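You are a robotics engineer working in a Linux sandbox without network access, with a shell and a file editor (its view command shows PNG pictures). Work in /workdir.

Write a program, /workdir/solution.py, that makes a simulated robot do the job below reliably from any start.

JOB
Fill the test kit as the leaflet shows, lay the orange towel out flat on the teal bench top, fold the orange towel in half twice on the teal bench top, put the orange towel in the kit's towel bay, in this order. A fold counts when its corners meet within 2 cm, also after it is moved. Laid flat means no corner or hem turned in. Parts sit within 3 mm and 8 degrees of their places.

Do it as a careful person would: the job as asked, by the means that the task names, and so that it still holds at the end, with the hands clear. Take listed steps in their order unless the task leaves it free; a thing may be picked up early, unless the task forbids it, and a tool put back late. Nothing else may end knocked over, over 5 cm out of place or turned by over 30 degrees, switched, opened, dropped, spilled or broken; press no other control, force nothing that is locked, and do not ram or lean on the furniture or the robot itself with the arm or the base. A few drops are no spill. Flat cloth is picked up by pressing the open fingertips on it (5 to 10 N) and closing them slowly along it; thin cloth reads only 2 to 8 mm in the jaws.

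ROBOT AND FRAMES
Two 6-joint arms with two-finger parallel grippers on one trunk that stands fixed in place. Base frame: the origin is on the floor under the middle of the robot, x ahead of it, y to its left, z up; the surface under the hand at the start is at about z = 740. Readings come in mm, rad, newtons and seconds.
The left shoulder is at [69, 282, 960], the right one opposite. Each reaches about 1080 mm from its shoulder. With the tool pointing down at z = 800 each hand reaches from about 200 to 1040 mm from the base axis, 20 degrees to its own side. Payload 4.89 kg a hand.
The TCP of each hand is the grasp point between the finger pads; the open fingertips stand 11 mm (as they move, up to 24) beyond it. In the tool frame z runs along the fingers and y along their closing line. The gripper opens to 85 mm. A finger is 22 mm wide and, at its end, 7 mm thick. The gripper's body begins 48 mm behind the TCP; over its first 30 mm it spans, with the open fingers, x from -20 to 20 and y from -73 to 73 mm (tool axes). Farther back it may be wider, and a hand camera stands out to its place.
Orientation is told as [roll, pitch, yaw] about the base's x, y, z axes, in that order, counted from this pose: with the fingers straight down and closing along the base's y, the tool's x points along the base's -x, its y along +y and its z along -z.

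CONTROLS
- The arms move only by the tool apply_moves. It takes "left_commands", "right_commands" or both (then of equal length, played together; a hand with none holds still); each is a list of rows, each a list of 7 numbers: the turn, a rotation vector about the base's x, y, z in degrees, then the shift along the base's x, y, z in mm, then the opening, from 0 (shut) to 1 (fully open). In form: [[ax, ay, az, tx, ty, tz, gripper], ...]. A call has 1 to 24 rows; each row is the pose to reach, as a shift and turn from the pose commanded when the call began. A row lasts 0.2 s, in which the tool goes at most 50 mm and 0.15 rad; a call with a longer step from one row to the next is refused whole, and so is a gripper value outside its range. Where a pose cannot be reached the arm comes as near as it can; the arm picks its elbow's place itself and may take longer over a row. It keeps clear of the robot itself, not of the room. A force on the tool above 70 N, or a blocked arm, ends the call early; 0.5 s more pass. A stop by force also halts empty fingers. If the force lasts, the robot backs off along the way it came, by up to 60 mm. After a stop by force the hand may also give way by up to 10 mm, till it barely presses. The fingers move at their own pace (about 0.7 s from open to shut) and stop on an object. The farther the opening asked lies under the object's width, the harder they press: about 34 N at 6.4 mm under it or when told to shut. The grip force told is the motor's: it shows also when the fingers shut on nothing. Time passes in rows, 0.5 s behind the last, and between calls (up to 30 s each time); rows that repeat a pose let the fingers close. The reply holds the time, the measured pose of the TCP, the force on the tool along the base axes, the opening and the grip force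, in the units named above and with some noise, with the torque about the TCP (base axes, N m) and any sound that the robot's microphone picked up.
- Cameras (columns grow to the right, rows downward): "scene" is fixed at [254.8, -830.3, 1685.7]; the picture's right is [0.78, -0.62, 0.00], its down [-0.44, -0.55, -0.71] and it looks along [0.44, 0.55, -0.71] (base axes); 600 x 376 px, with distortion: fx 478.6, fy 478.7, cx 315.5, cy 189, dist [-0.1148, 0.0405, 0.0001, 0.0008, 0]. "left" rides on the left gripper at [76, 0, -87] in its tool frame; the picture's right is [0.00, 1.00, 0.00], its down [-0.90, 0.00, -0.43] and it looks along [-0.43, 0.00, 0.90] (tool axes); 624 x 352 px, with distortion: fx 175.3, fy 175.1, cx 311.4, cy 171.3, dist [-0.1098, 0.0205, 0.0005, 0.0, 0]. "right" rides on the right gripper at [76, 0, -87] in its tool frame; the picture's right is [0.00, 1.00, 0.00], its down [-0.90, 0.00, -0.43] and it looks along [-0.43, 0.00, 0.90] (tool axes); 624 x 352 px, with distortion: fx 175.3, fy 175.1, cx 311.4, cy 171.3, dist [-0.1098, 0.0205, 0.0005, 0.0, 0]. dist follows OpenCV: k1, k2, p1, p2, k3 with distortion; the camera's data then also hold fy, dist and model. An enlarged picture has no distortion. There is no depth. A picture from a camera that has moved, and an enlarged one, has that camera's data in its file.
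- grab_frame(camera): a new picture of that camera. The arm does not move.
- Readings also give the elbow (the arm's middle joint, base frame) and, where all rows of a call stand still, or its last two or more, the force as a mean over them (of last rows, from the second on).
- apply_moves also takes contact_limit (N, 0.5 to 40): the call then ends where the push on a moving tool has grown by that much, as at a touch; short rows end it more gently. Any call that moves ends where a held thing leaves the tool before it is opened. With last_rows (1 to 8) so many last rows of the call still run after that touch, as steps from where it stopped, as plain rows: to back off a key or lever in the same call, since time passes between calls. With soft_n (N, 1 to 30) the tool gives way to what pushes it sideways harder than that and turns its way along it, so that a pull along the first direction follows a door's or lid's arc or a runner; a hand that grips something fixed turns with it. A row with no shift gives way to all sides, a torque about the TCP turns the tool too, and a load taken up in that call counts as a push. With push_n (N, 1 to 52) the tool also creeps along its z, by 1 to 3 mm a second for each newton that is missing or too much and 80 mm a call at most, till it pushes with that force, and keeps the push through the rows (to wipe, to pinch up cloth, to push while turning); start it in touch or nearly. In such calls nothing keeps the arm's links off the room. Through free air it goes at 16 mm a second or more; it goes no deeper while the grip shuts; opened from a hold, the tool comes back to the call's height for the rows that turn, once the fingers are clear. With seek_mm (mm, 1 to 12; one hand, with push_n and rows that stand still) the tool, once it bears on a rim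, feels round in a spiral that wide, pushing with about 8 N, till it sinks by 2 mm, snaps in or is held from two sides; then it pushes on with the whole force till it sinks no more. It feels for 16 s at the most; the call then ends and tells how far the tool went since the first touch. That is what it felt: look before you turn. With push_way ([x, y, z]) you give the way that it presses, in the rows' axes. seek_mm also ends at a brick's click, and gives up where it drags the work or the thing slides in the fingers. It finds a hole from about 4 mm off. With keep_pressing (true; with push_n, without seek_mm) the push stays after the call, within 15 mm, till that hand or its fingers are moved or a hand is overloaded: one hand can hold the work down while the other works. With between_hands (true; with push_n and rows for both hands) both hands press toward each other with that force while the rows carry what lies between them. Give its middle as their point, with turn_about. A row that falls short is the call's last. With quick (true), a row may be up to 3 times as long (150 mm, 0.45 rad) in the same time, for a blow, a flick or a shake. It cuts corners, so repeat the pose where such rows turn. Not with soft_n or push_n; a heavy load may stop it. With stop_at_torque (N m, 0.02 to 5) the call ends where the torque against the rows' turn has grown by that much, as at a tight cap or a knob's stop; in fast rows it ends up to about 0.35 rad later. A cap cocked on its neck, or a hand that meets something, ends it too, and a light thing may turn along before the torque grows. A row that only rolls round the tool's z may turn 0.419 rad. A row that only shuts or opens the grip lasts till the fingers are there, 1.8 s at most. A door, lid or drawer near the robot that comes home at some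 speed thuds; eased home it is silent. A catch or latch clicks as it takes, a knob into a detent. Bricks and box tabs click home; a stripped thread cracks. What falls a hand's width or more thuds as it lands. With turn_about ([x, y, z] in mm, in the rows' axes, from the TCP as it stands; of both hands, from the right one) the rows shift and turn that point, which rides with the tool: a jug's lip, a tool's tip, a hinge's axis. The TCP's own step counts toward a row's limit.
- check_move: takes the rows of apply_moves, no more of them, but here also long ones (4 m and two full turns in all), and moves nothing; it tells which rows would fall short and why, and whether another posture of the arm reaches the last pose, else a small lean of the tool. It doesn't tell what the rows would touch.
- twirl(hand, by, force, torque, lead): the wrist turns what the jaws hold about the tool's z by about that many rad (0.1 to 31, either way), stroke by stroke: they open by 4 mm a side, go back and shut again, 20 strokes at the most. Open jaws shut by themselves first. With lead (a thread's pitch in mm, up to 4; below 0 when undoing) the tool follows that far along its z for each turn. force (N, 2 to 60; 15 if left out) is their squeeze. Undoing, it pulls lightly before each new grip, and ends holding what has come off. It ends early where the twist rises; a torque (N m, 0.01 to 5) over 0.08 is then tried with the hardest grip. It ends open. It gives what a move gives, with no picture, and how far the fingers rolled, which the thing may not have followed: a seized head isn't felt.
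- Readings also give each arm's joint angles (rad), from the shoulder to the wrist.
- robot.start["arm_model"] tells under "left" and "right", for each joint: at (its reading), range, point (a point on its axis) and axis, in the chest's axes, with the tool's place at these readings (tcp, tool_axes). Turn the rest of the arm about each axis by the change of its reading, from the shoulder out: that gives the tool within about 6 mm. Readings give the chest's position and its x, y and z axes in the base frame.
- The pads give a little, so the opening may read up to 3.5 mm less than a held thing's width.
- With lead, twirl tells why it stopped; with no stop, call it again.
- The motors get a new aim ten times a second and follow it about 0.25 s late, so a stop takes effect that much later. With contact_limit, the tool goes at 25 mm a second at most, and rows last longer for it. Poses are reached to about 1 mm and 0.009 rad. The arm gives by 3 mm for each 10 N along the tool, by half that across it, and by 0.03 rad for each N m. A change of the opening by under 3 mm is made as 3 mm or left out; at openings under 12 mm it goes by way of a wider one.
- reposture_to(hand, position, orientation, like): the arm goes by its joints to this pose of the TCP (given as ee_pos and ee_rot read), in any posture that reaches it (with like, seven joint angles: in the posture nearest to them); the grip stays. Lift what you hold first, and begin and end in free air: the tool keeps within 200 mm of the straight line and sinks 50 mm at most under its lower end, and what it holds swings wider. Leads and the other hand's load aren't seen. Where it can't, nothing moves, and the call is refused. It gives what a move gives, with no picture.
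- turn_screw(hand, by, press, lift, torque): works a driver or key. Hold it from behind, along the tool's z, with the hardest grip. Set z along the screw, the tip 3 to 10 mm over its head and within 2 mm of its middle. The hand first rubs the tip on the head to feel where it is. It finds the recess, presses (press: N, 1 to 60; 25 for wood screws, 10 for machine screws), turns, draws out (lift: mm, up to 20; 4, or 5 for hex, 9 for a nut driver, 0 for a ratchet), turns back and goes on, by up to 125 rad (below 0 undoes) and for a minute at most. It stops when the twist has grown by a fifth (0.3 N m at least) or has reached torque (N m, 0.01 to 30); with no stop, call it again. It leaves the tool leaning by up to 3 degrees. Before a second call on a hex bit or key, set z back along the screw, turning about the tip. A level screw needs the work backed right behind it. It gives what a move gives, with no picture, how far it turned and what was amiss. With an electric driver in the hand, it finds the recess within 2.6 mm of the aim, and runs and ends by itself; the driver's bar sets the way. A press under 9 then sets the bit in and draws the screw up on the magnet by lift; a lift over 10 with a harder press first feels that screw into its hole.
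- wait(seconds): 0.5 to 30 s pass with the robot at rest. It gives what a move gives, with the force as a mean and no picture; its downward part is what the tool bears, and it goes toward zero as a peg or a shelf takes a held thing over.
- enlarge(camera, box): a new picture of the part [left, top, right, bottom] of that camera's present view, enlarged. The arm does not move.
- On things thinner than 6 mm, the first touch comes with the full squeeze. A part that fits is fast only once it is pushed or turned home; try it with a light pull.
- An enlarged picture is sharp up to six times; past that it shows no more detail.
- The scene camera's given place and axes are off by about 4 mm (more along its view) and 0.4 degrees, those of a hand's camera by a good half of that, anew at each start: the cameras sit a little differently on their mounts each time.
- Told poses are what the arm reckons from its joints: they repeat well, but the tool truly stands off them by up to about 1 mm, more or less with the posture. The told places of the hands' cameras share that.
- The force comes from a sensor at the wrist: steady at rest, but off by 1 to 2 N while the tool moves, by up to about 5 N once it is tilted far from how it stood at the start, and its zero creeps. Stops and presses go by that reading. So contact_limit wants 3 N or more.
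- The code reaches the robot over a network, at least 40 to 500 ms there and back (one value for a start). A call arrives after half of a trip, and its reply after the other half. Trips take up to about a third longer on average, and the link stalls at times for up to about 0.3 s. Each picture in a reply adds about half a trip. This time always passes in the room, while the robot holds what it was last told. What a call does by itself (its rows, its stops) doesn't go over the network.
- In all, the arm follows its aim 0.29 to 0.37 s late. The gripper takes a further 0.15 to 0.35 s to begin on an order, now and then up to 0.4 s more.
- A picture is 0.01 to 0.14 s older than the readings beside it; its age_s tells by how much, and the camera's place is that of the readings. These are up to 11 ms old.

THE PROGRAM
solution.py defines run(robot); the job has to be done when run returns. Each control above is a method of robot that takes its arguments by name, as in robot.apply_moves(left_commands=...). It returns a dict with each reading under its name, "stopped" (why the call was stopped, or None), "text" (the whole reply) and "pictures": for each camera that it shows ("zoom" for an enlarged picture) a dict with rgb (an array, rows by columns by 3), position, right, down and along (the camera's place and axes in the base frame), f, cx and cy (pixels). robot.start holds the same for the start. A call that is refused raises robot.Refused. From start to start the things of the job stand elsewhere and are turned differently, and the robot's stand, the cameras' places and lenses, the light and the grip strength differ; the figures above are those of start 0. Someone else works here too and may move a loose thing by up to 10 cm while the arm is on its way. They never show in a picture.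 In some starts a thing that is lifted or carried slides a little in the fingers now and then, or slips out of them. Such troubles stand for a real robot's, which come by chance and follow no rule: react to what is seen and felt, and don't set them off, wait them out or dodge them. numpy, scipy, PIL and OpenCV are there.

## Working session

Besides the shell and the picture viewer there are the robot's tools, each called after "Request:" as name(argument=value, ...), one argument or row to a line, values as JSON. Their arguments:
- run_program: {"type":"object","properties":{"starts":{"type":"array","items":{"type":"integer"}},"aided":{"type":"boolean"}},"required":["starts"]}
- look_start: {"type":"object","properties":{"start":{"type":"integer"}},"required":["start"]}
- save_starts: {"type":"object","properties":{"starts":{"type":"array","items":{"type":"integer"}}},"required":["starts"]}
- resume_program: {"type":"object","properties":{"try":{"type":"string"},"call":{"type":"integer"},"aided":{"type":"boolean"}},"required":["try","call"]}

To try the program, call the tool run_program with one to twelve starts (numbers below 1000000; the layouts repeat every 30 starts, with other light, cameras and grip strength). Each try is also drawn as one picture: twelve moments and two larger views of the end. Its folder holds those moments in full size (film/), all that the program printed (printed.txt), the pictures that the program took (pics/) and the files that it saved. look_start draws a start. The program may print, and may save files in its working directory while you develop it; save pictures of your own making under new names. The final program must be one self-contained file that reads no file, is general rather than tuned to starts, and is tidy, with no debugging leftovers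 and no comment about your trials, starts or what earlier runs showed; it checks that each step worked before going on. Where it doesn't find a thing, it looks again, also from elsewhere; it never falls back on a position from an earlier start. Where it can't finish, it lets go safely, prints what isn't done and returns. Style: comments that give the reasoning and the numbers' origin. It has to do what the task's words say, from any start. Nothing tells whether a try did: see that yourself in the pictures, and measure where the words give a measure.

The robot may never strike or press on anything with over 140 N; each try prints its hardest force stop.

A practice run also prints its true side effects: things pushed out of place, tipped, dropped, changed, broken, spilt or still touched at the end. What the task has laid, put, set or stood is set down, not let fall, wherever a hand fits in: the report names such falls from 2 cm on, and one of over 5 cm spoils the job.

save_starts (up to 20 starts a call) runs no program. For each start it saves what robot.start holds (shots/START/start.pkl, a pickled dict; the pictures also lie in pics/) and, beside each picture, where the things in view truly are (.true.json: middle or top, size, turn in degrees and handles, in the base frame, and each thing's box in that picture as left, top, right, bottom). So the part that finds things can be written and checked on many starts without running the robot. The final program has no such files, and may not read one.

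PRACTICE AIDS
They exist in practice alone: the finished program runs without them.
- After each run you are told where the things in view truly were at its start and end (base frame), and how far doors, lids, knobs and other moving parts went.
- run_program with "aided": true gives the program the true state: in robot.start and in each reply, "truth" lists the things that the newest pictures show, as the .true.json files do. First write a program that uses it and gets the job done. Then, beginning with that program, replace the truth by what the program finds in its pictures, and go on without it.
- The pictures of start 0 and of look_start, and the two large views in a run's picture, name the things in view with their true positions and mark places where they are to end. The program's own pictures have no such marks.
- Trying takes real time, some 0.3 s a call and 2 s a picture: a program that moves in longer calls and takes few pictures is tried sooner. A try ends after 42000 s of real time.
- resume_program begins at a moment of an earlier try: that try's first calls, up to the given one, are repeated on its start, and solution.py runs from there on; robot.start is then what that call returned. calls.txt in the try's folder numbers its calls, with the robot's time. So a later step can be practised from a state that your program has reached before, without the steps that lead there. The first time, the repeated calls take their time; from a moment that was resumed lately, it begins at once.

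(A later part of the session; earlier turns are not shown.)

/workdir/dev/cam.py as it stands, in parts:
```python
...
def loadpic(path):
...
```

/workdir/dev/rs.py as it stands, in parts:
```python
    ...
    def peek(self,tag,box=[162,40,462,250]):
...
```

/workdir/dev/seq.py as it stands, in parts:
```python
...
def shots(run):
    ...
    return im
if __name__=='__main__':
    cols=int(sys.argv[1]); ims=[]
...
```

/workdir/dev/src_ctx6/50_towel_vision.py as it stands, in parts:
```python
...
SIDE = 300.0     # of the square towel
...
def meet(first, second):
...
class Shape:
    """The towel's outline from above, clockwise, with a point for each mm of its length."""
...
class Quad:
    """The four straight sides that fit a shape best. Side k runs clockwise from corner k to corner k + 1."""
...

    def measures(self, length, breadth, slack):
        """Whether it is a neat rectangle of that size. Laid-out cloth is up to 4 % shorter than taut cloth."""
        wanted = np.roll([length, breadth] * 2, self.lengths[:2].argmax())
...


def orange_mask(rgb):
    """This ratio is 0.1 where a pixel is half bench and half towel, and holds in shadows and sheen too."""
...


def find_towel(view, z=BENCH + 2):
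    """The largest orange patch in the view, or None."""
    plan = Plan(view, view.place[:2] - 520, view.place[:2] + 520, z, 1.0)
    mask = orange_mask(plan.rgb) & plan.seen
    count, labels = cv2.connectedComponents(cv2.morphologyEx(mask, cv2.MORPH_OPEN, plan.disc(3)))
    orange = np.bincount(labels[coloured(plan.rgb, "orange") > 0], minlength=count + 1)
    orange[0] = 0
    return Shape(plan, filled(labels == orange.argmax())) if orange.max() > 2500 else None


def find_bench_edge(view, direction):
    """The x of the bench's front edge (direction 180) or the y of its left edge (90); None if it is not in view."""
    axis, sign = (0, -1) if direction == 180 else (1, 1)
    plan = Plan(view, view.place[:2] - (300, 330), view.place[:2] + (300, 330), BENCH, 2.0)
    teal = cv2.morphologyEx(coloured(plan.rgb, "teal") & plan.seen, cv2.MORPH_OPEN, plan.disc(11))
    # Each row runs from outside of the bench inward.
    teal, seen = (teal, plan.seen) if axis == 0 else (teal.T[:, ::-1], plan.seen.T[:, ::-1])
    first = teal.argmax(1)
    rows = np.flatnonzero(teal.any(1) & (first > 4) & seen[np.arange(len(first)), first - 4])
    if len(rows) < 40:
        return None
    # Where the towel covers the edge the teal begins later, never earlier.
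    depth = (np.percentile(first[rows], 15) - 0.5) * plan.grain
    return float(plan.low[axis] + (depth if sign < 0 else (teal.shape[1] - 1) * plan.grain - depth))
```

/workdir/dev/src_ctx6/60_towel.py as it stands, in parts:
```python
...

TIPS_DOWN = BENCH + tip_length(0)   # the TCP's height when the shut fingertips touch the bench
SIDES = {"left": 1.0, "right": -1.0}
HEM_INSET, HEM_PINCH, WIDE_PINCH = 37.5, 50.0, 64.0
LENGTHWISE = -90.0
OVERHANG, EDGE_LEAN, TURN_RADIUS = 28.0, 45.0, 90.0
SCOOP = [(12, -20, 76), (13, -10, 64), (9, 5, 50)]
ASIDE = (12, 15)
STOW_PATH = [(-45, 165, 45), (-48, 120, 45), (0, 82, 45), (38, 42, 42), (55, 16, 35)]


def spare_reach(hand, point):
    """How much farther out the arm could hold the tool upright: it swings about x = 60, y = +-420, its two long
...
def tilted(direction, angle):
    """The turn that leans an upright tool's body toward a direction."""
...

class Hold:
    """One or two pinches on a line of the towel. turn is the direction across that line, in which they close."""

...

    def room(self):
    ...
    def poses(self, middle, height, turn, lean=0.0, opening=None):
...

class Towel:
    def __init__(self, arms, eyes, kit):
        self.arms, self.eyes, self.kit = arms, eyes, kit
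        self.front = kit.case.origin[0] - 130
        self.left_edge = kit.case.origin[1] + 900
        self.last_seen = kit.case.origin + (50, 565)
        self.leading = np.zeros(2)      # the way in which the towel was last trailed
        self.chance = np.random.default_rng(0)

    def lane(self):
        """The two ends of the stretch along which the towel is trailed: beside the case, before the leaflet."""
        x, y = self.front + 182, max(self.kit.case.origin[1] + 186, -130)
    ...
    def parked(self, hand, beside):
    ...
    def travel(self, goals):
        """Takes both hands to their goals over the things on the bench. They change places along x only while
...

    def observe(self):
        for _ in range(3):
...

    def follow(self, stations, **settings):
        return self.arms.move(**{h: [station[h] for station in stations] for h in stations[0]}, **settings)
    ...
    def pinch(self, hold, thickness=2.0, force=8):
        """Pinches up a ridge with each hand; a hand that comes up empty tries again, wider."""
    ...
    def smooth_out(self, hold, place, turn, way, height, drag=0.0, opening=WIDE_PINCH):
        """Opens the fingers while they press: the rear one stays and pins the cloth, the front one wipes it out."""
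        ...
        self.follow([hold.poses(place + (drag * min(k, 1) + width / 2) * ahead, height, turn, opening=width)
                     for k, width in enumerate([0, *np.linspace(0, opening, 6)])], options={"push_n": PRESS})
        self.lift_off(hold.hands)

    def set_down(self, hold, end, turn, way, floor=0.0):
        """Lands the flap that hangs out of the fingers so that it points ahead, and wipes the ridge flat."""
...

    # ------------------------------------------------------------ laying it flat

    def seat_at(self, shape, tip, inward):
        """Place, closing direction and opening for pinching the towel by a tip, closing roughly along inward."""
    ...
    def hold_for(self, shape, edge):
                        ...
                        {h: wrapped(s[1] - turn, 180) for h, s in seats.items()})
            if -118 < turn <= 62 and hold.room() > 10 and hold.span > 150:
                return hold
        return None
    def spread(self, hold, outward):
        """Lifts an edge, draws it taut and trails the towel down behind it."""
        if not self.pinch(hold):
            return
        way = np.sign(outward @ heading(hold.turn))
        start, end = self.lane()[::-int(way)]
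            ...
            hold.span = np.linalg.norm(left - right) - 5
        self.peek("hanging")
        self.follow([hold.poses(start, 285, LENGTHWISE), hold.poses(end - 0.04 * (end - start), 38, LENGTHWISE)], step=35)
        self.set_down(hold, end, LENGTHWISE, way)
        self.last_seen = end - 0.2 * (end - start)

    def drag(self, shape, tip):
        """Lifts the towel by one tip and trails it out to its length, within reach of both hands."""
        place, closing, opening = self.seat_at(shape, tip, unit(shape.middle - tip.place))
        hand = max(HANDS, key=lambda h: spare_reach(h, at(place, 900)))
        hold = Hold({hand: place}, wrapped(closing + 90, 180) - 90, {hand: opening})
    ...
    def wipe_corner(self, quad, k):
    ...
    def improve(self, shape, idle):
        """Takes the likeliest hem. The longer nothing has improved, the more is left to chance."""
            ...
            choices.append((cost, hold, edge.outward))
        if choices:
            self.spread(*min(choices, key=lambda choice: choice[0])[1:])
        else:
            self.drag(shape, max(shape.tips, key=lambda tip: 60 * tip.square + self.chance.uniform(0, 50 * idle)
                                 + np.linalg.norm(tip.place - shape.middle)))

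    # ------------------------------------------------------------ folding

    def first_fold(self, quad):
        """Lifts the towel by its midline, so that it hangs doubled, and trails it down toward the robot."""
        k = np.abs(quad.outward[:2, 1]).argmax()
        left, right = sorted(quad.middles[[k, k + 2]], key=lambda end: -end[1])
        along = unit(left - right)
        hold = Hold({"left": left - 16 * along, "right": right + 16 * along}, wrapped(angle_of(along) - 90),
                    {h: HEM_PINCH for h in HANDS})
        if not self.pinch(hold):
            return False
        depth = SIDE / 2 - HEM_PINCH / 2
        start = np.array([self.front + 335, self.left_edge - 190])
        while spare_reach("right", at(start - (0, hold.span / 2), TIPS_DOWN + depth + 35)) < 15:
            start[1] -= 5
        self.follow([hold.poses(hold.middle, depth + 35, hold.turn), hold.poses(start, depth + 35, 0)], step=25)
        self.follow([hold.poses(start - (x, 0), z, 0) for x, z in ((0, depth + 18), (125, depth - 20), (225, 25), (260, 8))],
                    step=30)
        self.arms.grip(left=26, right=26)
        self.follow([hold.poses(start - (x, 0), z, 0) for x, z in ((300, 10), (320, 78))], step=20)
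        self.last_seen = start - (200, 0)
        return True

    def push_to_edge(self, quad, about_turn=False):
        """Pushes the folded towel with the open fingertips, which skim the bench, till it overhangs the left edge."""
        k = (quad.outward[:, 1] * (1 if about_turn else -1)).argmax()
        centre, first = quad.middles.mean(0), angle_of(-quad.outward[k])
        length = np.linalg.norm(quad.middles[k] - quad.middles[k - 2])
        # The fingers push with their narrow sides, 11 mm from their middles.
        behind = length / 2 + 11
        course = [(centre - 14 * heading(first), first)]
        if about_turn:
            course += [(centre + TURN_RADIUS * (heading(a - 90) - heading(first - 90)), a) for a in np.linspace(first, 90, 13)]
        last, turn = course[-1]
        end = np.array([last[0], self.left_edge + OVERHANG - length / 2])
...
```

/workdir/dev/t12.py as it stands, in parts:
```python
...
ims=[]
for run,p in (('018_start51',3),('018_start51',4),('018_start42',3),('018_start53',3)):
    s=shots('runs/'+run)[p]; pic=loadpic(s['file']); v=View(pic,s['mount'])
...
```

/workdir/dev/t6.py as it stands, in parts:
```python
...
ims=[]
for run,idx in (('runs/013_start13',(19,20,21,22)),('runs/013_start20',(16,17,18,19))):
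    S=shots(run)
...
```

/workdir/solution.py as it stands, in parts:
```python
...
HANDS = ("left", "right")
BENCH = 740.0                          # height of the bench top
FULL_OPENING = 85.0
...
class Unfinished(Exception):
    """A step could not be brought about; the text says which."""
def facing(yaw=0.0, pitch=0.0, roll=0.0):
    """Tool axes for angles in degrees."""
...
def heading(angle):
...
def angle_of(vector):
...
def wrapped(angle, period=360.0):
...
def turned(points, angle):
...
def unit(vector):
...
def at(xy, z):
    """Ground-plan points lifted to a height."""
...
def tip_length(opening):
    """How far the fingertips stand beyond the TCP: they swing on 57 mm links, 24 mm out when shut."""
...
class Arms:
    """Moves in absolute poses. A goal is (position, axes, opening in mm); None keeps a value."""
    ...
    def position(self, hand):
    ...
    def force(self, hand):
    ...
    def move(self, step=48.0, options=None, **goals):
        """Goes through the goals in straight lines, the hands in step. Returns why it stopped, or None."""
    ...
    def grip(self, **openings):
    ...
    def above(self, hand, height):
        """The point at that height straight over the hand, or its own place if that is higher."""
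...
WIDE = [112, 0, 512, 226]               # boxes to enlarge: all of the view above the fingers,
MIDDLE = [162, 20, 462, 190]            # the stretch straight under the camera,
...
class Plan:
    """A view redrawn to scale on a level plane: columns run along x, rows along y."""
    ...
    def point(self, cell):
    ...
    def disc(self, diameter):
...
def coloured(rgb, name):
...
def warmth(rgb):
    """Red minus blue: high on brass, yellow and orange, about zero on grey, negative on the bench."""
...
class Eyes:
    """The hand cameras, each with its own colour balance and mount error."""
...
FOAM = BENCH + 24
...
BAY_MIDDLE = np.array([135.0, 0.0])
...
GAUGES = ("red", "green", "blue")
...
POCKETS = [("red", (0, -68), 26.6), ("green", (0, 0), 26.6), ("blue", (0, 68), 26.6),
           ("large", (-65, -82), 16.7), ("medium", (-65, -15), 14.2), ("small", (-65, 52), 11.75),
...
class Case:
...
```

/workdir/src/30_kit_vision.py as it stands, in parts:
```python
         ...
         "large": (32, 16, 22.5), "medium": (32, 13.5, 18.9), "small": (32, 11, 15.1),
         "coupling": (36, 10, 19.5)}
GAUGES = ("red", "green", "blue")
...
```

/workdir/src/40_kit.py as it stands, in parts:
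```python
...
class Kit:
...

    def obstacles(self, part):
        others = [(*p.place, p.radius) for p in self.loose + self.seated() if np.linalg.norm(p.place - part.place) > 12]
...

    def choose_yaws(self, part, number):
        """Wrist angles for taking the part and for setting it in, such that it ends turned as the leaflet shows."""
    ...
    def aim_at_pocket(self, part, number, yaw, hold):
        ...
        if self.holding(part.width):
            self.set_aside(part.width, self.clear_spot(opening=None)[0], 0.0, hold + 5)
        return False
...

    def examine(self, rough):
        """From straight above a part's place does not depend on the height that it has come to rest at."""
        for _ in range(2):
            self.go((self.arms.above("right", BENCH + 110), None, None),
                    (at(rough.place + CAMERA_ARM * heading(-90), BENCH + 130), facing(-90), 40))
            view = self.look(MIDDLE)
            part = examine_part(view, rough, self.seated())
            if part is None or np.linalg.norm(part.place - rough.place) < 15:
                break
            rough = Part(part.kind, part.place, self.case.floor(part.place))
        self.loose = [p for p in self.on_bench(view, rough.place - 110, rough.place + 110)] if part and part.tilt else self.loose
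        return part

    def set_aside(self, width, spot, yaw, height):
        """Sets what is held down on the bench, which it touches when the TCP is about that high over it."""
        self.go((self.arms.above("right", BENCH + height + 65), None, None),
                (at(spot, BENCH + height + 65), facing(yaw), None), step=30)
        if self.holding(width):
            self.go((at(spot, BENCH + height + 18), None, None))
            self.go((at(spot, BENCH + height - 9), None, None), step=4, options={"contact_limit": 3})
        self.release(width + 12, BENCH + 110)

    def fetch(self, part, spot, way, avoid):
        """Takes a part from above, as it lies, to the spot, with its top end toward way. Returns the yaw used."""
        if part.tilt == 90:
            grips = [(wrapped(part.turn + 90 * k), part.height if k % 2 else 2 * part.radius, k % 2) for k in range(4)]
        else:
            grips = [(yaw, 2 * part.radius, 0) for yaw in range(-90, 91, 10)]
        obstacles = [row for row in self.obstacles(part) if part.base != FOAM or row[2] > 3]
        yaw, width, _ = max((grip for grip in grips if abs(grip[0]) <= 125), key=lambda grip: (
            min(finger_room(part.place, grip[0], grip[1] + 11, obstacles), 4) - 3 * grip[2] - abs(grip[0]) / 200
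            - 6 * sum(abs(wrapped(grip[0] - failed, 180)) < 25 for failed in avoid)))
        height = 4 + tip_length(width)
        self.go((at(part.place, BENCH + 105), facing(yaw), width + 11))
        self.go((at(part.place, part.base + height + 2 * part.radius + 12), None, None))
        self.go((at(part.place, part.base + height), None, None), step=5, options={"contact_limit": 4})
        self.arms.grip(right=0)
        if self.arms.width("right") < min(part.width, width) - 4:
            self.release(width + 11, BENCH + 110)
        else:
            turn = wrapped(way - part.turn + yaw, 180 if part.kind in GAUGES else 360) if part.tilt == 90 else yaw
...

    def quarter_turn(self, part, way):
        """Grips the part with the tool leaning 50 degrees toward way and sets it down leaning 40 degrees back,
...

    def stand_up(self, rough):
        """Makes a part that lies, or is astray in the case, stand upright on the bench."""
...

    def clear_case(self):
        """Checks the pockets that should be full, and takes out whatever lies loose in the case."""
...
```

```bash
cd /workdir && python3 - <<'E'
def sub(path,old,new,count=1):
    s=open(path).read(); assert s.count(old)>=1,(path,old); open(path,'w').write(s.replace(old,new,count))
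def between(path,a,b,new):
    s=open(path).read(); i=s.index(a); j=s.index(b,i) if b else len(s); open(path,'w').write(s[:i]+new+s[j:])
p='src/40_kit.py'
between(p,'    def examine(self, rough):','    def quarter_turn(','''    def examine(self, rough):
        """From straight above, a part's place does not depend on the height that it has come to rest at."""
        for _ in range(2):
            self.go((self.arms.above("right", BENCH + 110), None, None),
                    (at(rough.place + CAMERA_ARM * heading(-90), BENCH + 130), facing(-90), 40))
            view = self.look(MIDDLE)
            part = examine_part(view, rough, self.seated())
            if part is None:
                return None
            part.base = self.case.floor(part.place)
            if np.linalg.norm(part.place - rough.place) < 15:
                break
            rough = part
        if part.tilt or part.base != BENCH:
            self.loose = self.on_bench(view, part.place - 110, part.place + 110)
        return part

    def set_aside(self, width, spot, yaw, height):
        """Sets what is held down on the bench, which it touches when the TCP is about that high over it."""
        self.go((self.arms.above("right", BENCH + height + 65), None, None),
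                (at(spot, BENCH + height + 65), facing(yaw), None), step=30)
        if self.holding(width):
            self.go((at(spot, BENCH + height + 26), None, None))
            self.go((at(spot, BENCH + height - 9), None, None), step=4, options={"contact_limit": 3})
        self.release(width + 12, BENCH + 110)

    def fetch(self, part, spot, way, failed):
        """Takes a part from above, as it lies, to the spot, with its top end toward way. False if it was not
        gripped; failed gathers the wrist angles at which that happened."""
        if part.tilt == 90:
            grips = [(wrapped(part.turn + 90 * k), part.height if k % 2 else 2 * part.radius, k % 2) for k in range(4)]
        else:
            grips = [(yaw, 2 * part.radius, 0) for yaw in range(-90, 91, 10)]
        # The walls stand only 4 mm over the foam.
        obstacles = self.obstacles(part, walls=part.base != FOAM)

        def merit(yaw, width, by_its_ends):
            return (min(finger_room(part.place, yaw, width + 11, obstacles), 4) - 3 * by_its_ends - abs(yaw) / 200
                    - 9 * sum(abs(wrapped(yaw - other, 180)) < 25 for other in failed))

        yaw, width, _ = max((grip for grip in grips if abs(grip[0]) <= 125), key=lambda grip: merit(*grip))
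        height = 4 + tip_length(width)
        self.go((at(part.place, BENCH + 115), facing(yaw), width + 11),
                (at(part.place, part.base + height + max(2 * part.radius, part.height) + 5), None, None))
        self.go((at(part.place, part.base + height), None, None), step=5, options={"contact_limit": 4})
        self.arms.grip(right=0)
        if not self.holding(min(part.width, width)):
            self.release(width + 11, BENCH + 110)
            failed.append(yaw)
            return False
        if part.tilt == 90:
            yaw = np.clip(wrapped(yaw + way - part.turn, 180 if part.kind in GAUGES else 360), -125, 125)
        self.set_aside(self.arms.width("right"), spot, yaw, height)
        return True

''')
between(p,'    def stand_up(self, rough):','    def clear_case(','''    def stand_up(self, part):
        """Makes a part that has toppled, or is astray in the case, stand upright on the bench."""
        spot, failed = None, []
        for _ in range(8):
            part = self.examine(part)
            if part is None or part.tilt == 0 and part.base == BENCH:
                break
            if spot is None:
                spot, way = self.clear_spot()
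            # Which face of a gauge on its rim is the dial does not show; going on the same way brings it up in time.
            askew = wrapped(part.turn - way, 180 if part.kind in GAUGES else 360) if part.tilt == 90 else 0
            if np.linalg.norm(part.place - spot) < 30 and abs(askew) < 12:
                self.quarter_turn(part, way + askew)
            elif self.fetch(part, spot, way, failed):
                part, failed = Part(part.kind, spot), []
        if part is None or spot is not None:
            self.loose = []

''')
between(p,'    def obstacles(self, part):','    def choose_yaws(','''    def obstacles(self, part, walls=True):
        others = [(*p.place, p.radius) for p in self.loose + self.seated() if np.linalg.norm(p.place - part.place) > 12]
        return others + (self.case.walls().tolist() if walls else [])

''')
sub(p,'0.0, hold + 5)','0.0, hold)')

p='src/50_towel_vision.py'
between(p,'def orange_mask(rgb):',None,'''def find_towel(view, z=BENCH + 2):
    """The largest orange patch in the view, or None."""
    plan = Plan(view, view.place[:2] - 520, view.place[:2] + 520, z, 1.0)
    red, green = plan.rgb[..., 0].astype(np.float32), plan.rgb[..., 1]
    # This ratio is 0.1 where a pixel is half bench and half towel, and holds in shadows and sheen too.
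    mask, orange = red - green > 0.1 * (red + green) + 2, coloured(plan.rgb, "orange")
    if view.glares:
        mask, orange = warmth(plan.rgb) > 15, orange | coloured(plan.rgb, "brass")
    count, labels = cv2.connectedComponents(
        cv2.morphologyEx((mask & plan.seen).astype(np.uint8), cv2.MORPH_OPEN, plan.disc(3)))
    areas = np.bincount(labels[orange > 0], minlength=count + 1)
    areas[0] = 0
    return Shape(plan, filled(labels == areas.argmax())) if areas.max() > 2500 else None


def find_bench_corner(view):
    """The x of the bench's front edge and the y of its left edge; None unless both are in view."""
    plan = Plan(view, view.place[:2] - 330, view.place[:2] + 330, BENCH, 1.0)
    teal = cv2.morphologyEx(coloured(plan.rgb, "teal") & plan.seen, cv2.MORPH_OPEN, plan.disc(11))
    depths = []
    # In both of these each row runs from outside of the bench inward.
    for inside, seen in ((teal, plan.seen), (teal.T[:, ::-1], plan.seen.T[:, ::-1])):
        first = inside.argmax(1)
        rows = inside.any(1) & (first > 8) & seen[np.arange(len(first)), first - 8]
        if rows.sum() < 80:
            return None
        # Where the towel covers the edge the teal begins later, never earlier.
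        depths.append(np.percentile(first[rows], 25) - 0.5)
    return plan.point((depths[0], len(teal) - 1 - depths[1]))
''')
sub(p,'''    def measures(self, length, breadth, slack):
''','''    def side_toward(self, direction):
        return int((self.outward @ heading(direction)).argmax())

    def axis(self, k):
        """A point on the middle line that runs toward side k, and its direction, told from the two flanks alone."""
        return (self.middles[k - 1] + self.middles[k - 3]) / 2, angle_of(self.outward[k - 1] - self.outward[k - 3]) - 90

    def measures(self, length, breadth, slack):
''')

p='src/60_towel.py'
between(p,'TIPS_DOWN = BENCH','class Hold:','''TIPS_DOWN = BENCH + tip_length(0)   # the TCP's height when the shut fingertips touch the bench
# A pinch raises a ridge only with 45 mm of cloth or more between the fingers; by a hem, 12 mm of it stay outside.
HEM_INSET, HEM_PINCH, WIDE_PINCH = 37.5, 50.0, 64.0
LENGTHWISE = -90.0                  # the towel is trailed along the bench's long side
# A pinch from above catches only the top layer or two, so the folded towel is taken by an edge that juts out over
# the bench's left side: far enough for a finger to get under it, not so far that it hangs down. The conveyor
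# beside the bench leaves room for a lean of 48 degrees.
OVERHANG, EDGE_LEAN = 31.0, 45.0


''')
between(p,'class Towel:','    def lane(self):','''class Towel:
    """Both hands spread and fold the towel; the left one stows it."""

    def __init__(self, arms, eyes, kit):
        self.arms, self.eyes, self.kit = arms, eyes, kit
        self.front = self.left_edge = None
        self.last_seen = kit.case.origin + (50, 565)
        self.leading = np.zeros(2)      # the way in which the towel was last trailed
        self.chance = np.random.default_rng(0)

''')
between(p,'    def observe(self):','    def follow(','''    def look_from(self, post, hand):
        self.travel({h: (post if h == hand else self.parked(h, post[1]), facing(), FULL_OPENING) for h in HANDS})
        return self.eyes.look(hand, WIDE)

    def measure_bench(self):
        """Finds the bench's front left corner. Seen from opposite wrist angles it also gives away the left camera's
        mount error, which would count twice in the second fold."""
        for x, y, z in ((70, 760, 1130), (0, 860, 1220), (0, 640, 1220)):
            corner = find_bench_corner(self.look_from(at(self.kit.case.origin + (x, y), z), "left"))
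            if corner is None:
                continue
            corners = []
            for yaw in (-90, 90):
                self.arms.move(left=(at(corner + (75, -70) + CAMERA_ARM * heading(yaw), 1000), facing(yaw), None))
                view = self.eyes.look("left", WIDE)
                corners.append(find_bench_corner(view))
            if all(c is not None and np.linalg.norm(c - corner) < 20 for c in corners):
                self.front, self.left_edge = np.mean(corners, axis=0)
                self.eyes.mount["left"][:3] += view.told_axes @ at((corners[0] - corners[1]) / 2, 0.0)
                return
        raise Unfinished("the bench's edges are not to be seen")

    def observe(self, z=BENCH + 2):
        """The towel's outline, from where it was last seen or else from all along the bench."""
        posts = [self.last_seen] + [np.array([self.front + 230, self.left_edge - y]) for y in (520, 200, 880)]
        shape = None
        for _ in range(6):
            post = at(posts.pop(0) + (15, 0), 1080)
            shape = find_towel(self.look_from(post, "right" if spare_reach("right", post) > 20 else "left"), z) or shape
            if shape is not None:
                self.last_seen = shape.middle
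                posts.insert(0, shape.middle)
            if not posts or shape is not None and shape.whole:
                break
        if shape is None:
            raise Unfinished("the towel is not to be seen")
        return shape

    def on_top(self, place):
        """Whether both fingers of a pinch there come down on the bench."""
        return place[0] > self.front + 42 and place[1] < self.left_edge - 42

''')
sub(p,'''options={"push_n": PRESS})''','''options={"push_n": 6})''')
between(p,'    def set_down(','    # ------------------------------------------------------------ laying it flat','''    def set_down(self, hold, end, way):
        """Lands the flap that hangs out of the fingers so that it points ahead, and wipes the ridge flat."""
        ahead = self.leading = way * heading(LENGTHWISE)
        low = 3 + max(self.arms.width(h) for h in hold.hands) / 2
        # Going back on the last stretch keeps the flap from being tucked under.
        back = end - 18 * ahead
        self.follow([hold.poses(end, low + 24, LENGTHWISE), hold.poses(back, low, LENGTHWISE)], step=15)
        self.smooth_out(hold, back, LENGTHWISE, way, low, drag=22)

''')
sub(p,'''            if -118 < turn <= 62 and hold.room() > 10 and hold.span > 150:
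''','''            if -118 < turn <= 62 and hold.room() > 10 and hold.span > 150 and all(map(self.on_top, hold.places.values())):
''')
sub(p,'''        self.peek("hanging")
        self.follow([hold.poses(start, 285''','''        self.follow([hold.poses(start, 285''')
s=open(p).read().replace('self.set_down(hold, end, LENGTHWISE, way)','self.set_down(hold, end, way)'); open(p,'w').write(s)
sub(p,'''    def drag(self, shape, tip):
        """Lifts the towel by one tip and trails it out to its length, within reach of both hands."""
        place, closing, opening = self.seat_at(shape, tip, unit(shape.middle - tip.place))
''','''    def drag(self, place, closing, opening, thickness=2.0):
        """Lifts the towel by one pinch and trails it out to its length, within reach of both hands."""
''')
sub(p,'''        if not self.pinch(hold):
            return
        way = SIDES[hand]''','''        if not self.pinch(hold, thickness):
            return
        way = SIDES[hand]''')
between(p,'''        if choices:
''',None,'''        if choices:
            self.spread(*min(choices, key=lambda choice: choice[0])[1:])
            return
        seats = [(60 * tip.square + self.chance.uniform(0, 50 * idle) + np.linalg.norm(tip.place - shape.middle),
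                  self.seat_at(shape, tip, unit(shape.middle - tip.place))) for tip in shape.tips]
        seats = [(merit, seat) for merit, seat in seats if self.on_top(seat[0])] + [(0, (shape.middle, 0, WIDE_PINCH))]
        self.drag(*max(seats, key=lambda seat: seat[0])[1])

    def lay_flat(self):
        """Works on the towel until its outline is a full square, and returns that."""
        best, idle, wipes = 0.0, 0, 0
        for _ in range(14):
            shape = self.observe()
            quad = Quad(shape)
            # A corner that is turned in leaves the cloth short of where its two hems meet.
            if shape.share > 0.92 and quad.measures(SIDE, SIDE, 3) and quad.blunt.max() < (5 if wipes < 2 else 7):
                return quad
            if shape.share > 0.91 and quad.measures(SIDE, SIDE, 9) and 5 <= quad.blunt.max() < 16 and wipes < 2:
                wipes += 1
                for k in np.flatnonzero(quad.blunt >= 5):
                    self.wipe_corner(quad, k)
            elif self.kit.case.covers(shape.middle, 20):
                self.drag(shape.seat(shape.middle, heading(0), 35), 0, WIDE_PINCH, thickness=50)
            else:
                idle = 0 if shape.share > best + 0.03 else min(idle + 1, 3)
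                best, wipes = max(best, shape.share), 0
                self.improve(shape, idle)
        raise Unfinished("the towel does not lie flat")

    # ------------------------------------------------------------ folding and stowing

    def first_fold(self, quad):
        """Lifts the towel by its midline, so that it hangs doubled, and trails it down toward the robot."""
        k = quad.side_toward(90)
        left, right = quad.middles[k], quad.middles[k - 2]
        along = unit(left - right)
        hold = Hold({"left": left - 16 * along, "right": right + 16 * along}, wrapped(angle_of(along) - 90),
                    {h: HEM_PINCH for h in HANDS})
        if not self.pinch(hold):
            return False
        depth = SIDE / 2 - HEM_PINCH / 2
        start = np.array([self.front + 335, self.left_edge - 220])
        while spare_reach("right", at(start - (0, hold.span / 2), TIPS_DOWN + depth + 35)) < 15:
            start[1] -= 5
        self.follow([hold.poses(hold.middle, depth + 35, hold.turn), hold.poses(start, depth + 35, 0)], step=25)
        landing = ((0, depth + 18), (125, depth - 20), (225, 25), (260, 8))
        self.follow([hold.poses(start - (x, 0), z, 0) for x, z in landing], step=30)
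        # The ridge stands up between the fingers; going on with them half open lays it over into the crease.
        self.arms.grip(left=26, right=26)
        self.follow([hold.poses(start - (x, 0), z, 0) for x, z in ((300, 10), (320, 78))], step=20)
        self.last_seen = start - (200, 0)
        return True

    def push(self, quad, about_turn):
        """Pushes the folded towel with the open fingertips, which skim the bench, till it overhangs the left edge.
        With about_turn it goes round a half circle first, so that the side that is farthest from the edge leads."""
        k = quad.side_toward(90 if about_turn else -90)
        centre, first = quad.middles.mean(0), wrapped(quad.axis(k)[1] + 180)
        length = np.linalg.norm(quad.middles[k] - quad.middles[k - 2])
        course = [(centre - 14 * heading(first), first)]
        if about_turn:
            course += [(centre + 90 * (heading(a - 90) - heading(first - 90)), a) for a in np.linspace(first, 90, 13)]
        last, turn = course[-1]
        end = np.array([last[0], self.left_edge + OVERHANG - length / 2])
        course += [(last + (end - last) * part, turn + (90 - turn) * min(1.5 * part, 1)) for part in np.arange(1, 7) / 6]

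        def station(middle, turn, height):
            # The fingers push with their narrow sides, 11 mm from their middles.
            return at(middle - (length / 2 + 11) * heading(turn), height), facing(turn), FULL_OPENING

        touch = BENCH + tip_length(FULL_OPENING)
        if self.travel({"left": station(*course[0], 850), "right": (self.parked("right", centre[1]), facing(), None)}):
            return
        self.arms.move(left=station(*course[0], touch + 7))
        self.arms.move(left=station(*course[0], touch - 5), step=2, options={"contact_limit": 3})
        # The arm gives by 0.3 mm for each newton.
        touch = self.arms.position("left")[2] + 0.3 * max(self.arms.force("left")[2], 0) + 0.2
        stations = [station(*pose, touch) for pose in course[1:]]
        # Cloth that brushes past the pads can end a call as if it had been held; the push then simply goes on.
        while stations and self.arms.move(left=stations, step=16):
            gaps = [np.linalg.norm(place - self.arms.position("left")) for place, _, _ in stations]
            stations = stations[np.argmin(gaps) + 1:]
        self.arms.move(left=[station(end - (0, 10), 90, height) for height in (touch + 3, 840)], step=25)
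        self.last_seen = end

    def jaw(self, point, height, lean, opening, turn):
        """A goal for the left hand, leaning toward turn, with the tip of its lower finger that high over a point."""
        axes = tilted(turn, lean) @ facing(turn - 90)
        across = axes[:, 1] * np.sign(axes[2, 1])
        return at(point, BENCH + height) + across * opening / 2 - axes[:, 2] * tip_length(opening), axes, opening

    def take_edge(self, quad, aside):
        """Takes all layers by the overhanging side, that far ahead of its middle: the lower finger comes up under
        them, then the upper one shuts. Returns the fingertips' place and the outward direction, or None."""
        middle, turn = quad.axis(quad.side_toward(90))
        outward = heading(turn)
        brink = middle + aside * heading(turn - 90)
        brink = brink + (self.left_edge - brink[1]) / outward[1] * outward

        def stations(*path):
            return [self.jaw(brink + out * outward, z, EDGE_LEAN, opening, turn) for out, z, opening in path]

        if self.travel({"left": stations((48, 70, 84))[0], "right": (self.parked("right", brink[1]), facing(), None)}):
            return None
        self.arms.move(left=stations((48, -15, 84)), step=30)
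        self.arms.move(left=stations((35, -32, 84), (6, -32, 84)), step=20, options={"contact_limit": 8})
        # The hem sticks to the pad, so the finger swings outward as it rises, to keep the cloth straight.
        self.arms.move(left=stations((14, -20, 76), (15, -10, 64), (11, 8, 50)), step=8)
        self.arms.move(left=stations(*[(11, 8, opening) for opening in (38, 26, 14, 0)]))
        self.arms.grip(left=0)
        if self.holding(["left"]):
            return brink + 11 * outward, turn
        self.arms.move(left=stations((20, 8, 40), (55, 25, 40), (55, 80, 40)), step=15)
        return None

    def bring_to_edge(self, quad, length, breadth, about_turn):
        """Pushes the folded towel till it overhangs; its outline then, or None if it has lost its shape."""
        for _ in range(3):
            self.push(quad, about_turn and quad.middles[:, 1].max() < self.left_edge)
            quad, about_turn = Quad(self.observe()), False
            if not quad.measures(length, breadth, 14):
                return None
            if quad.middles[:, 1].max() > self.left_edge + OVERHANG - 12:
                return quad
        return None

    def second_fold(self, quad):
        """Turns the overhanging end of the strip over onto its other end, as one turns a page."""
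        # The corners are on the long side away from the robot, so the grip is a little to that side.
        aside, hems = 12.0, quad.side_toward(0)
        length = quad.lengths[hems]
        quad = self.bring_to_edge(quad, SIDE, SIDE / 2, about_turn=False)
        taken = quad and self.take_edge(quad, aside)
        if not taken:
            return False
        seat, turn = taken
        outward = heading(turn)
        reach = (seat - quad.corners[(quad.corners @ heading(turn - 135)).argmax()]) @ outward
        far, bite = seat - reach * outward, np.clip(length - reach, 6, 30)

        def stations(*path):
            return [self.jaw(far + s * outward, z, lean, opening, turn) for s, z, lean, opening in path]

        self.arms.move(left=stations((240, 58, 35, 0), (160, 118, 0.1, 0)), step=20)
        # The lying half may have slid meanwhile; from up here its end is in plain view.
        shape = find_towel(self.eyes.look("left", [162, 40, 462, 250]), BENCH + 3)
        if shape is not None:
            along, across = turned(shape.outline - far, -turn).T
            end = along[(np.abs(along) < 25) & (np.abs(across + 35) < 18)]
            flanks = across[np.abs(along - 35) < 12]
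            if len(end) > 25 and len(flanks) > 30 and abs(np.ptp(flanks) - SIDE / 2) < 15:
                far = far + turned((np.median(end), (flanks.min() + flanks.max()) / 2 - aside), turn)
        # The hem is bite deep in the fingers, and falls that far beyond their tips.
        end = bite - 1
        self.arms.move(left=stations((end + 80, 100, -25, 0), (end + 30, 55, -38, 0), (end, 12, -38, 0)), step=20)
        self.arms.move(left=stations(*[(end, 12, -38, opening) for opening in (14, 24, 34)]))
        self.arms.move(left=stations((end - 35, 12, -38, 34), (end - 50, 82, -38, 34)), step=12)
        self.last_seen = far + SIDE / 4 * outward
        return True

    def stow(self, quad):
        """Carries the stack by its free edges, which keeps the layers together, and trails it down into the bay."""
        aside = -15.0
        quad = self.bring_to_edge(quad, SIDE / 2, SIDE / 2, about_turn=True)
        if quad is None:
            return False
        self.arms.move(left=(self.parked("left", 0), facing(), None))
        self.kit.locate_case()
        taken = self.take_edge(quad, aside)
        if not taken:
            return False
        seat, turn = taken
        bay, along = self.kit.case.point(BAY_MIDDLE + (aside, 0)), 90 + self.kit.case.yaw

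        def station(s, z, lean, opening=0.0):
            # Where the bay is at the end of the arm's reach, a flatter lean gains about 1 mm a degree.
            for extra in range(0, 75, 3):
                goal = self.jaw(bay + (s + max(extra - 15, 0)) * heading(along), BAY_FLOOR - BENCH + z,
                                lean + min(extra, 15), opening, along)
                if spare_reach("left", *goal[:2]) > 8:
                    break
            return goal

        lifting = [self.jaw(seat - s * heading(turn), z, EDGE_LEAN, 0, turn) for s, z in ((35, 60), (90, 125), (110, 185))]
        self.arms.move(left=lifting, right=[(self.parked("right", bay[1]), None, None)] * len(lifting), step=30)
        self.arms.move(left=station(0, 181, EDGE_LEAN), step=35)
        # The hanging crease touches down near the bay's far wall; the hand then draws back as it sinks.
        landing = ((-45, 165, 45), (-48, 120, 45), (0, 82, 45), (38, 42, 42), (55, 16, 35))
        self.arms.move(left=[station(*stop) for stop in landing], step=16)
        self.arms.move(left=[station(55, 16, 35, opening) for opening in (14, 26, 36)])
        self.arms.move(left=[station(83, 28, 35, 36), station(105, 96, 35, 36)], step=12)
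        self.last_seen = bay
        return True

    def is_stowed(self):
        shape = self.observe(BAY_FLOOR + 6)
        inside = np.abs(self.kit.case.local(shape.outline) - BAY_MIDDLE) < BAY_SIZE / 2 + 3
        return bool(inside.all()) and Quad(shape).measures(SIDE / 2, SIDE / 2, 14)

    def put_away(self):
        """A fold that has not come out neat is shaken out and made anew."""
        self.measure_bench()
        for _ in range(4):
            if not self.first_fold(self.lay_flat()):
                continue
            quad = Quad(self.observe())
            if not (quad.measures(SIDE, SIDE / 2, 9) and self.second_fold(quad)):
                continue
            quad = Quad(self.observe())
            if quad.measures(SIDE / 2, SIDE / 2, 14) and self.stow(quad) and self.is_stowed():
                return
        raise Unfinished("the towel is not folded neatly and stowed")
''')
E
cat > src/90_run.py <<'E'


def let_go_safely(arms):
    """Lowers whatever a hand still holds until it touches, lets go, and lifts the hands clear."""
    for hand in HANDS:
        if arms.opening[hand] == 0 and arms.width(hand) > 0.5:
            arms.move(step=10, options={"contact_limit": 4}, **{hand: (at(arms.position(hand), TIPS_DOWN + 10), None, None)})
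            arms.grip(**{hand: min(arms.width(hand) + 25, FULL_OPENING)})
        arms.move(**{hand: (arms.above(hand, 950), None, None)})


def run(robot):
    arms, eyes = Arms(robot), Eyes(robot)
    kit = Kit(arms, eyes)
    try:
        # Out of the right hand's way, and out of its pictures.
        arms.move(left=(np.array([480.0, 470.0, 1080.0]), facing(), None))
        kit.fill()
        Towel(arms, eyes, kit).put_away()
        print("Done: the kit is full, and the towel lies folded in its bay.")
    except (Unfinished, robot.Refused) as trouble:
        missing = ", ".join(POCKETS[number][0] for number in kit.empty)
        print(f"Not done: {trouble}.", f"Pockets still empty: {missing}." if missing else "The kit is full.",
              "The towel is not stowed.")
        let_go_safely(arms)
E
cat dev/build.py; python3 dev/build.py; python3 -m pyflakes solution.py 2>&1 | head
```

```text
import glob,sys
src=''.join(open(f).read() for f in sorted(glob.glob('/workdir/src/*.py')))
open('/workdir/dev/lib.py','w').write(src)
for f in sys.argv[1:]: src+='\n\n'+open(f).read()
open('/workdir/solution.py','w').write(src)
compile(src,'solution.py','exec')
python3.13: No module named pyflakes
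```

```bash
cd /workdir && python3 - <<'E'
p='src/60_towel.py'; s=open(p).read()
s=s.replace('''        aside = -15.0
        quad = self.bring_to_edge(quad, SIDE / 2, SIDE / 2, about_turn=True)
        if quad is None:
            return False
        self.arms.move(left=(self.parked("left", 0), facing(), None))
        self.kit.locate_case()
        taken = self.take_edge(quad, aside)
''','''        self.kit.locate_case()
        aside = -15.0
        quad = self.bring_to_edge(quad, SIDE / 2, SIDE / 2, about_turn=True)
        taken = quad and self.take_edge(quad, aside)
''')
open(p,'w').write(s)
E
python3 dev/build.py; cat > dev/t14.py <<'E'
import sys,glob,time; sys.path.insert(0,'/workdir/dev')
from seq import *
def view(s):
    p=loadpic(s['file']); b=p['rgb'][coloured(p['rgb'],'teal')>0]; g=np.ones(3)
    if len(b)>20000: c=np.median(b[::7],axis=0); g=TEAL/c if c.max()<225 else np.full(3,TEAL[0]/c[0])
    return View(p,s['mount'],g)
def tcase(S):
    for s in S:
        for t in s['truth']:
            if 'case' in t['name'] and 'centre' in t: return t
def truecase(S):
    t=tcase(S); return Case(np.array(t['centre'][:2])+(-71.5,0),0)
if __name__=='__main__':
    bad=0;n=0
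    for run in sorted(glob.glob('runs/01[78]_start*')):
        S=shots(run); case=truecase(S); s=S[3]; v=view(s)
        P=[p for p in spot_parts(v,v.place[:2]-(220,480),v.place[:2]+(320,480),case)]
        T=[t for t in s['truth'] if t['name'].split()[-1] in('gauge','adapter','coupling')]
        miss=[t['name'] for t in T if not any(np.linalg.norm(p.place-t['centre'][:2])<8 and t['name'].replace('test ','').split()[0] in alike(p.kind) for p in P)]
        false=[(p.kind,p.place.round(),p.base) for p in P if not any(np.linalg.norm(p.place-t['centre'][:2])<8 for t in T)]
        if miss or false or len(P)!=9: print(run,len(T),len(P),miss,false)
    for run,p in (('017_start30',17),('013_start13',20),('018_start46',24),('018_start51',4),('018_start51',6)):
        S=shots('runs/'+run); v=view(S[p]); print(run,[(q.kind,*q.place.round().astype(int).tolist(),q.base) for q in spot_parts(v,v.place[:2]-(220,480),v.place[:2]+(320,480),truecase(S))])
    for run,p,kind,xy in (('013_start13',21,'medium',(405,-91)),('013_start20',18,'large',(579,40)),('018_start46',25,'coupling',(622,-194)),('018_start46',26,'coupling',(622,-194)),('017_start30',17,'blue',(557,-58))):
        S=shots('runs/'+run); v=view(S[p]); t=time.time(); q=examine_part(v,Part(kind,xy),[]); print(run,q and (q.kind,q.place.round(),q.turn,q.tilt),round(time.time()-t,1),[(t['centre'],t['yaw'],t['tilt']) for t in S[p]['truth'] if t.get('tilt',0)>20 and 'test' in t['name']])
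E
python3 dev/t14.py
```

```text
runs/017_start38 9 10 [] [('red', array([883.,  31.]), 740.0)]
runs/018_start51 9 22 [] [('green', array([ 567., -244.]), 764.0), ('red', array([ 567., -308.]), 764.0), ('blue', array([ 509., -197.]), 764.0), ('coupling', array([ 703., -127.]), 740.0), ('coupling', array([663., 337.]), 740.0), ('coupling', array([624., 347.]), 740.0), ('small', array([665., 348.]), 740.0), ('small', array([624., 358.]), 740.0)]
017_start30 [('red', 489, -401, 764.0), ('green', 490, -334, 764.0), ('blue', 558, -58, 740.0), ('coupling', 683, -179, 740.0), ('coupling', 590, -114, 740.0), ('coupling', 500, -46, 740.0), ('medium', 535, -141, 740.0), ('large', 686, -119, 740.0), ('small', 654, 71, 740.0)]
013_start13 [('red', 440, -455, 764.0), ('blue', 439, -322, 764.0), ('green', 440, -387, 764.0), ('coupling', 523, -251, 740.0), ('coupling', 605, -108, 740.0), ('coupling', 398, -64, 740.0), ('medium', 376, -473, 764.0), ('large', 406, -93, 740.0), ('small', 465, -62, 740.0)]
018_start46 [('red', 489, -454, 764.0), ('blue', 489, -320, 764.0), ('green', 489, -386, 764.0), ('coupling', 628, -200, 740.0), ('coupling', 672, -190, 740.0), ('coupling', 507, -98, 740.0), ('medium', 423, -472, 764.0), ('medium', 424, -405, 764.0), ('small', 424, -339, 764.0)]
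018_start51 [('red', 783, 40, 740.0), ('green', 611, -32, 740.0), ('red', 526, -315, 764.0), ('green', 526, -252, 764.0), ('green', 572, -252, 764.0), ('red', 572, -315, 764.0), ('coupling', 707, -134, 740.0), ('coupling', 688, -80, 740.0), ('coupling', 723, -28, 740.0), ('coupling', 646, 62, 740.0), ('coupling', 507, 126, 740.0), ('coupling', 656, 152, 740.0), ('coupling', 663, 338, 740.0), ('coupling', 579, 341, 740.0), ('medium', 708, -135, 740.0), ('small', 688, -78, 740.0), ('small', 724, -25, 740.0), ('large', 644, 67, 740.0), ('small', 501, 134, 740.0), ('small', 655, 161, 740.0), ('small', 662, 353, 740.0), ('small', 575, 356, 740.0)]
018_start51 [('green', 610, -31, 740.0), ('blue', 493, 2, 740.0), ('red', 783, 41, 740.0), ('red', 566, -327, 764.0), ('coupling', 702, -144, 740.0), ('coupling', 687, -80, 740.0), ('coupling', 722, -28, 740.0), ('coupling', 642, 58, 740.0), ('coupling', 504, 128, 740.0), ('coupling', 652, 149, 740.0), ('small', 705, -139, 740.0), ('small', 689, -73, 740.0), ('small', 726, -19, 740.0), ('large', 643, 69, 740.0), ('small', 500, 142, 740.0), ('small', 653, 163, 740.0)]
013_start13 ('medium', array([403., -92.]), 156, 90) 0.6 [([405.0, -91.0, 751.0], -117.0, 97)]
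013_start20 ('large', array([577.,  39.]), -162, 90) 0.6 [([579.0, 40.0, 753.0], 108.0, 99)]
018_start46 ('coupling', array([ 622., -204.]), 12, 90) 0.2 [([621.0, -205.0, 750.0], -75.0, 90)]
018_start46 ('coupling', array([ 621., -204.]), 18, 90) 0.2 [([621.0, -205.0, 750.0], -75.0, 90)]
017_start30 ('blue', array([560., -59.]), -30, 90) 0.2 [([557.0, -58.0, 766.0], 58.0, 90)]
```

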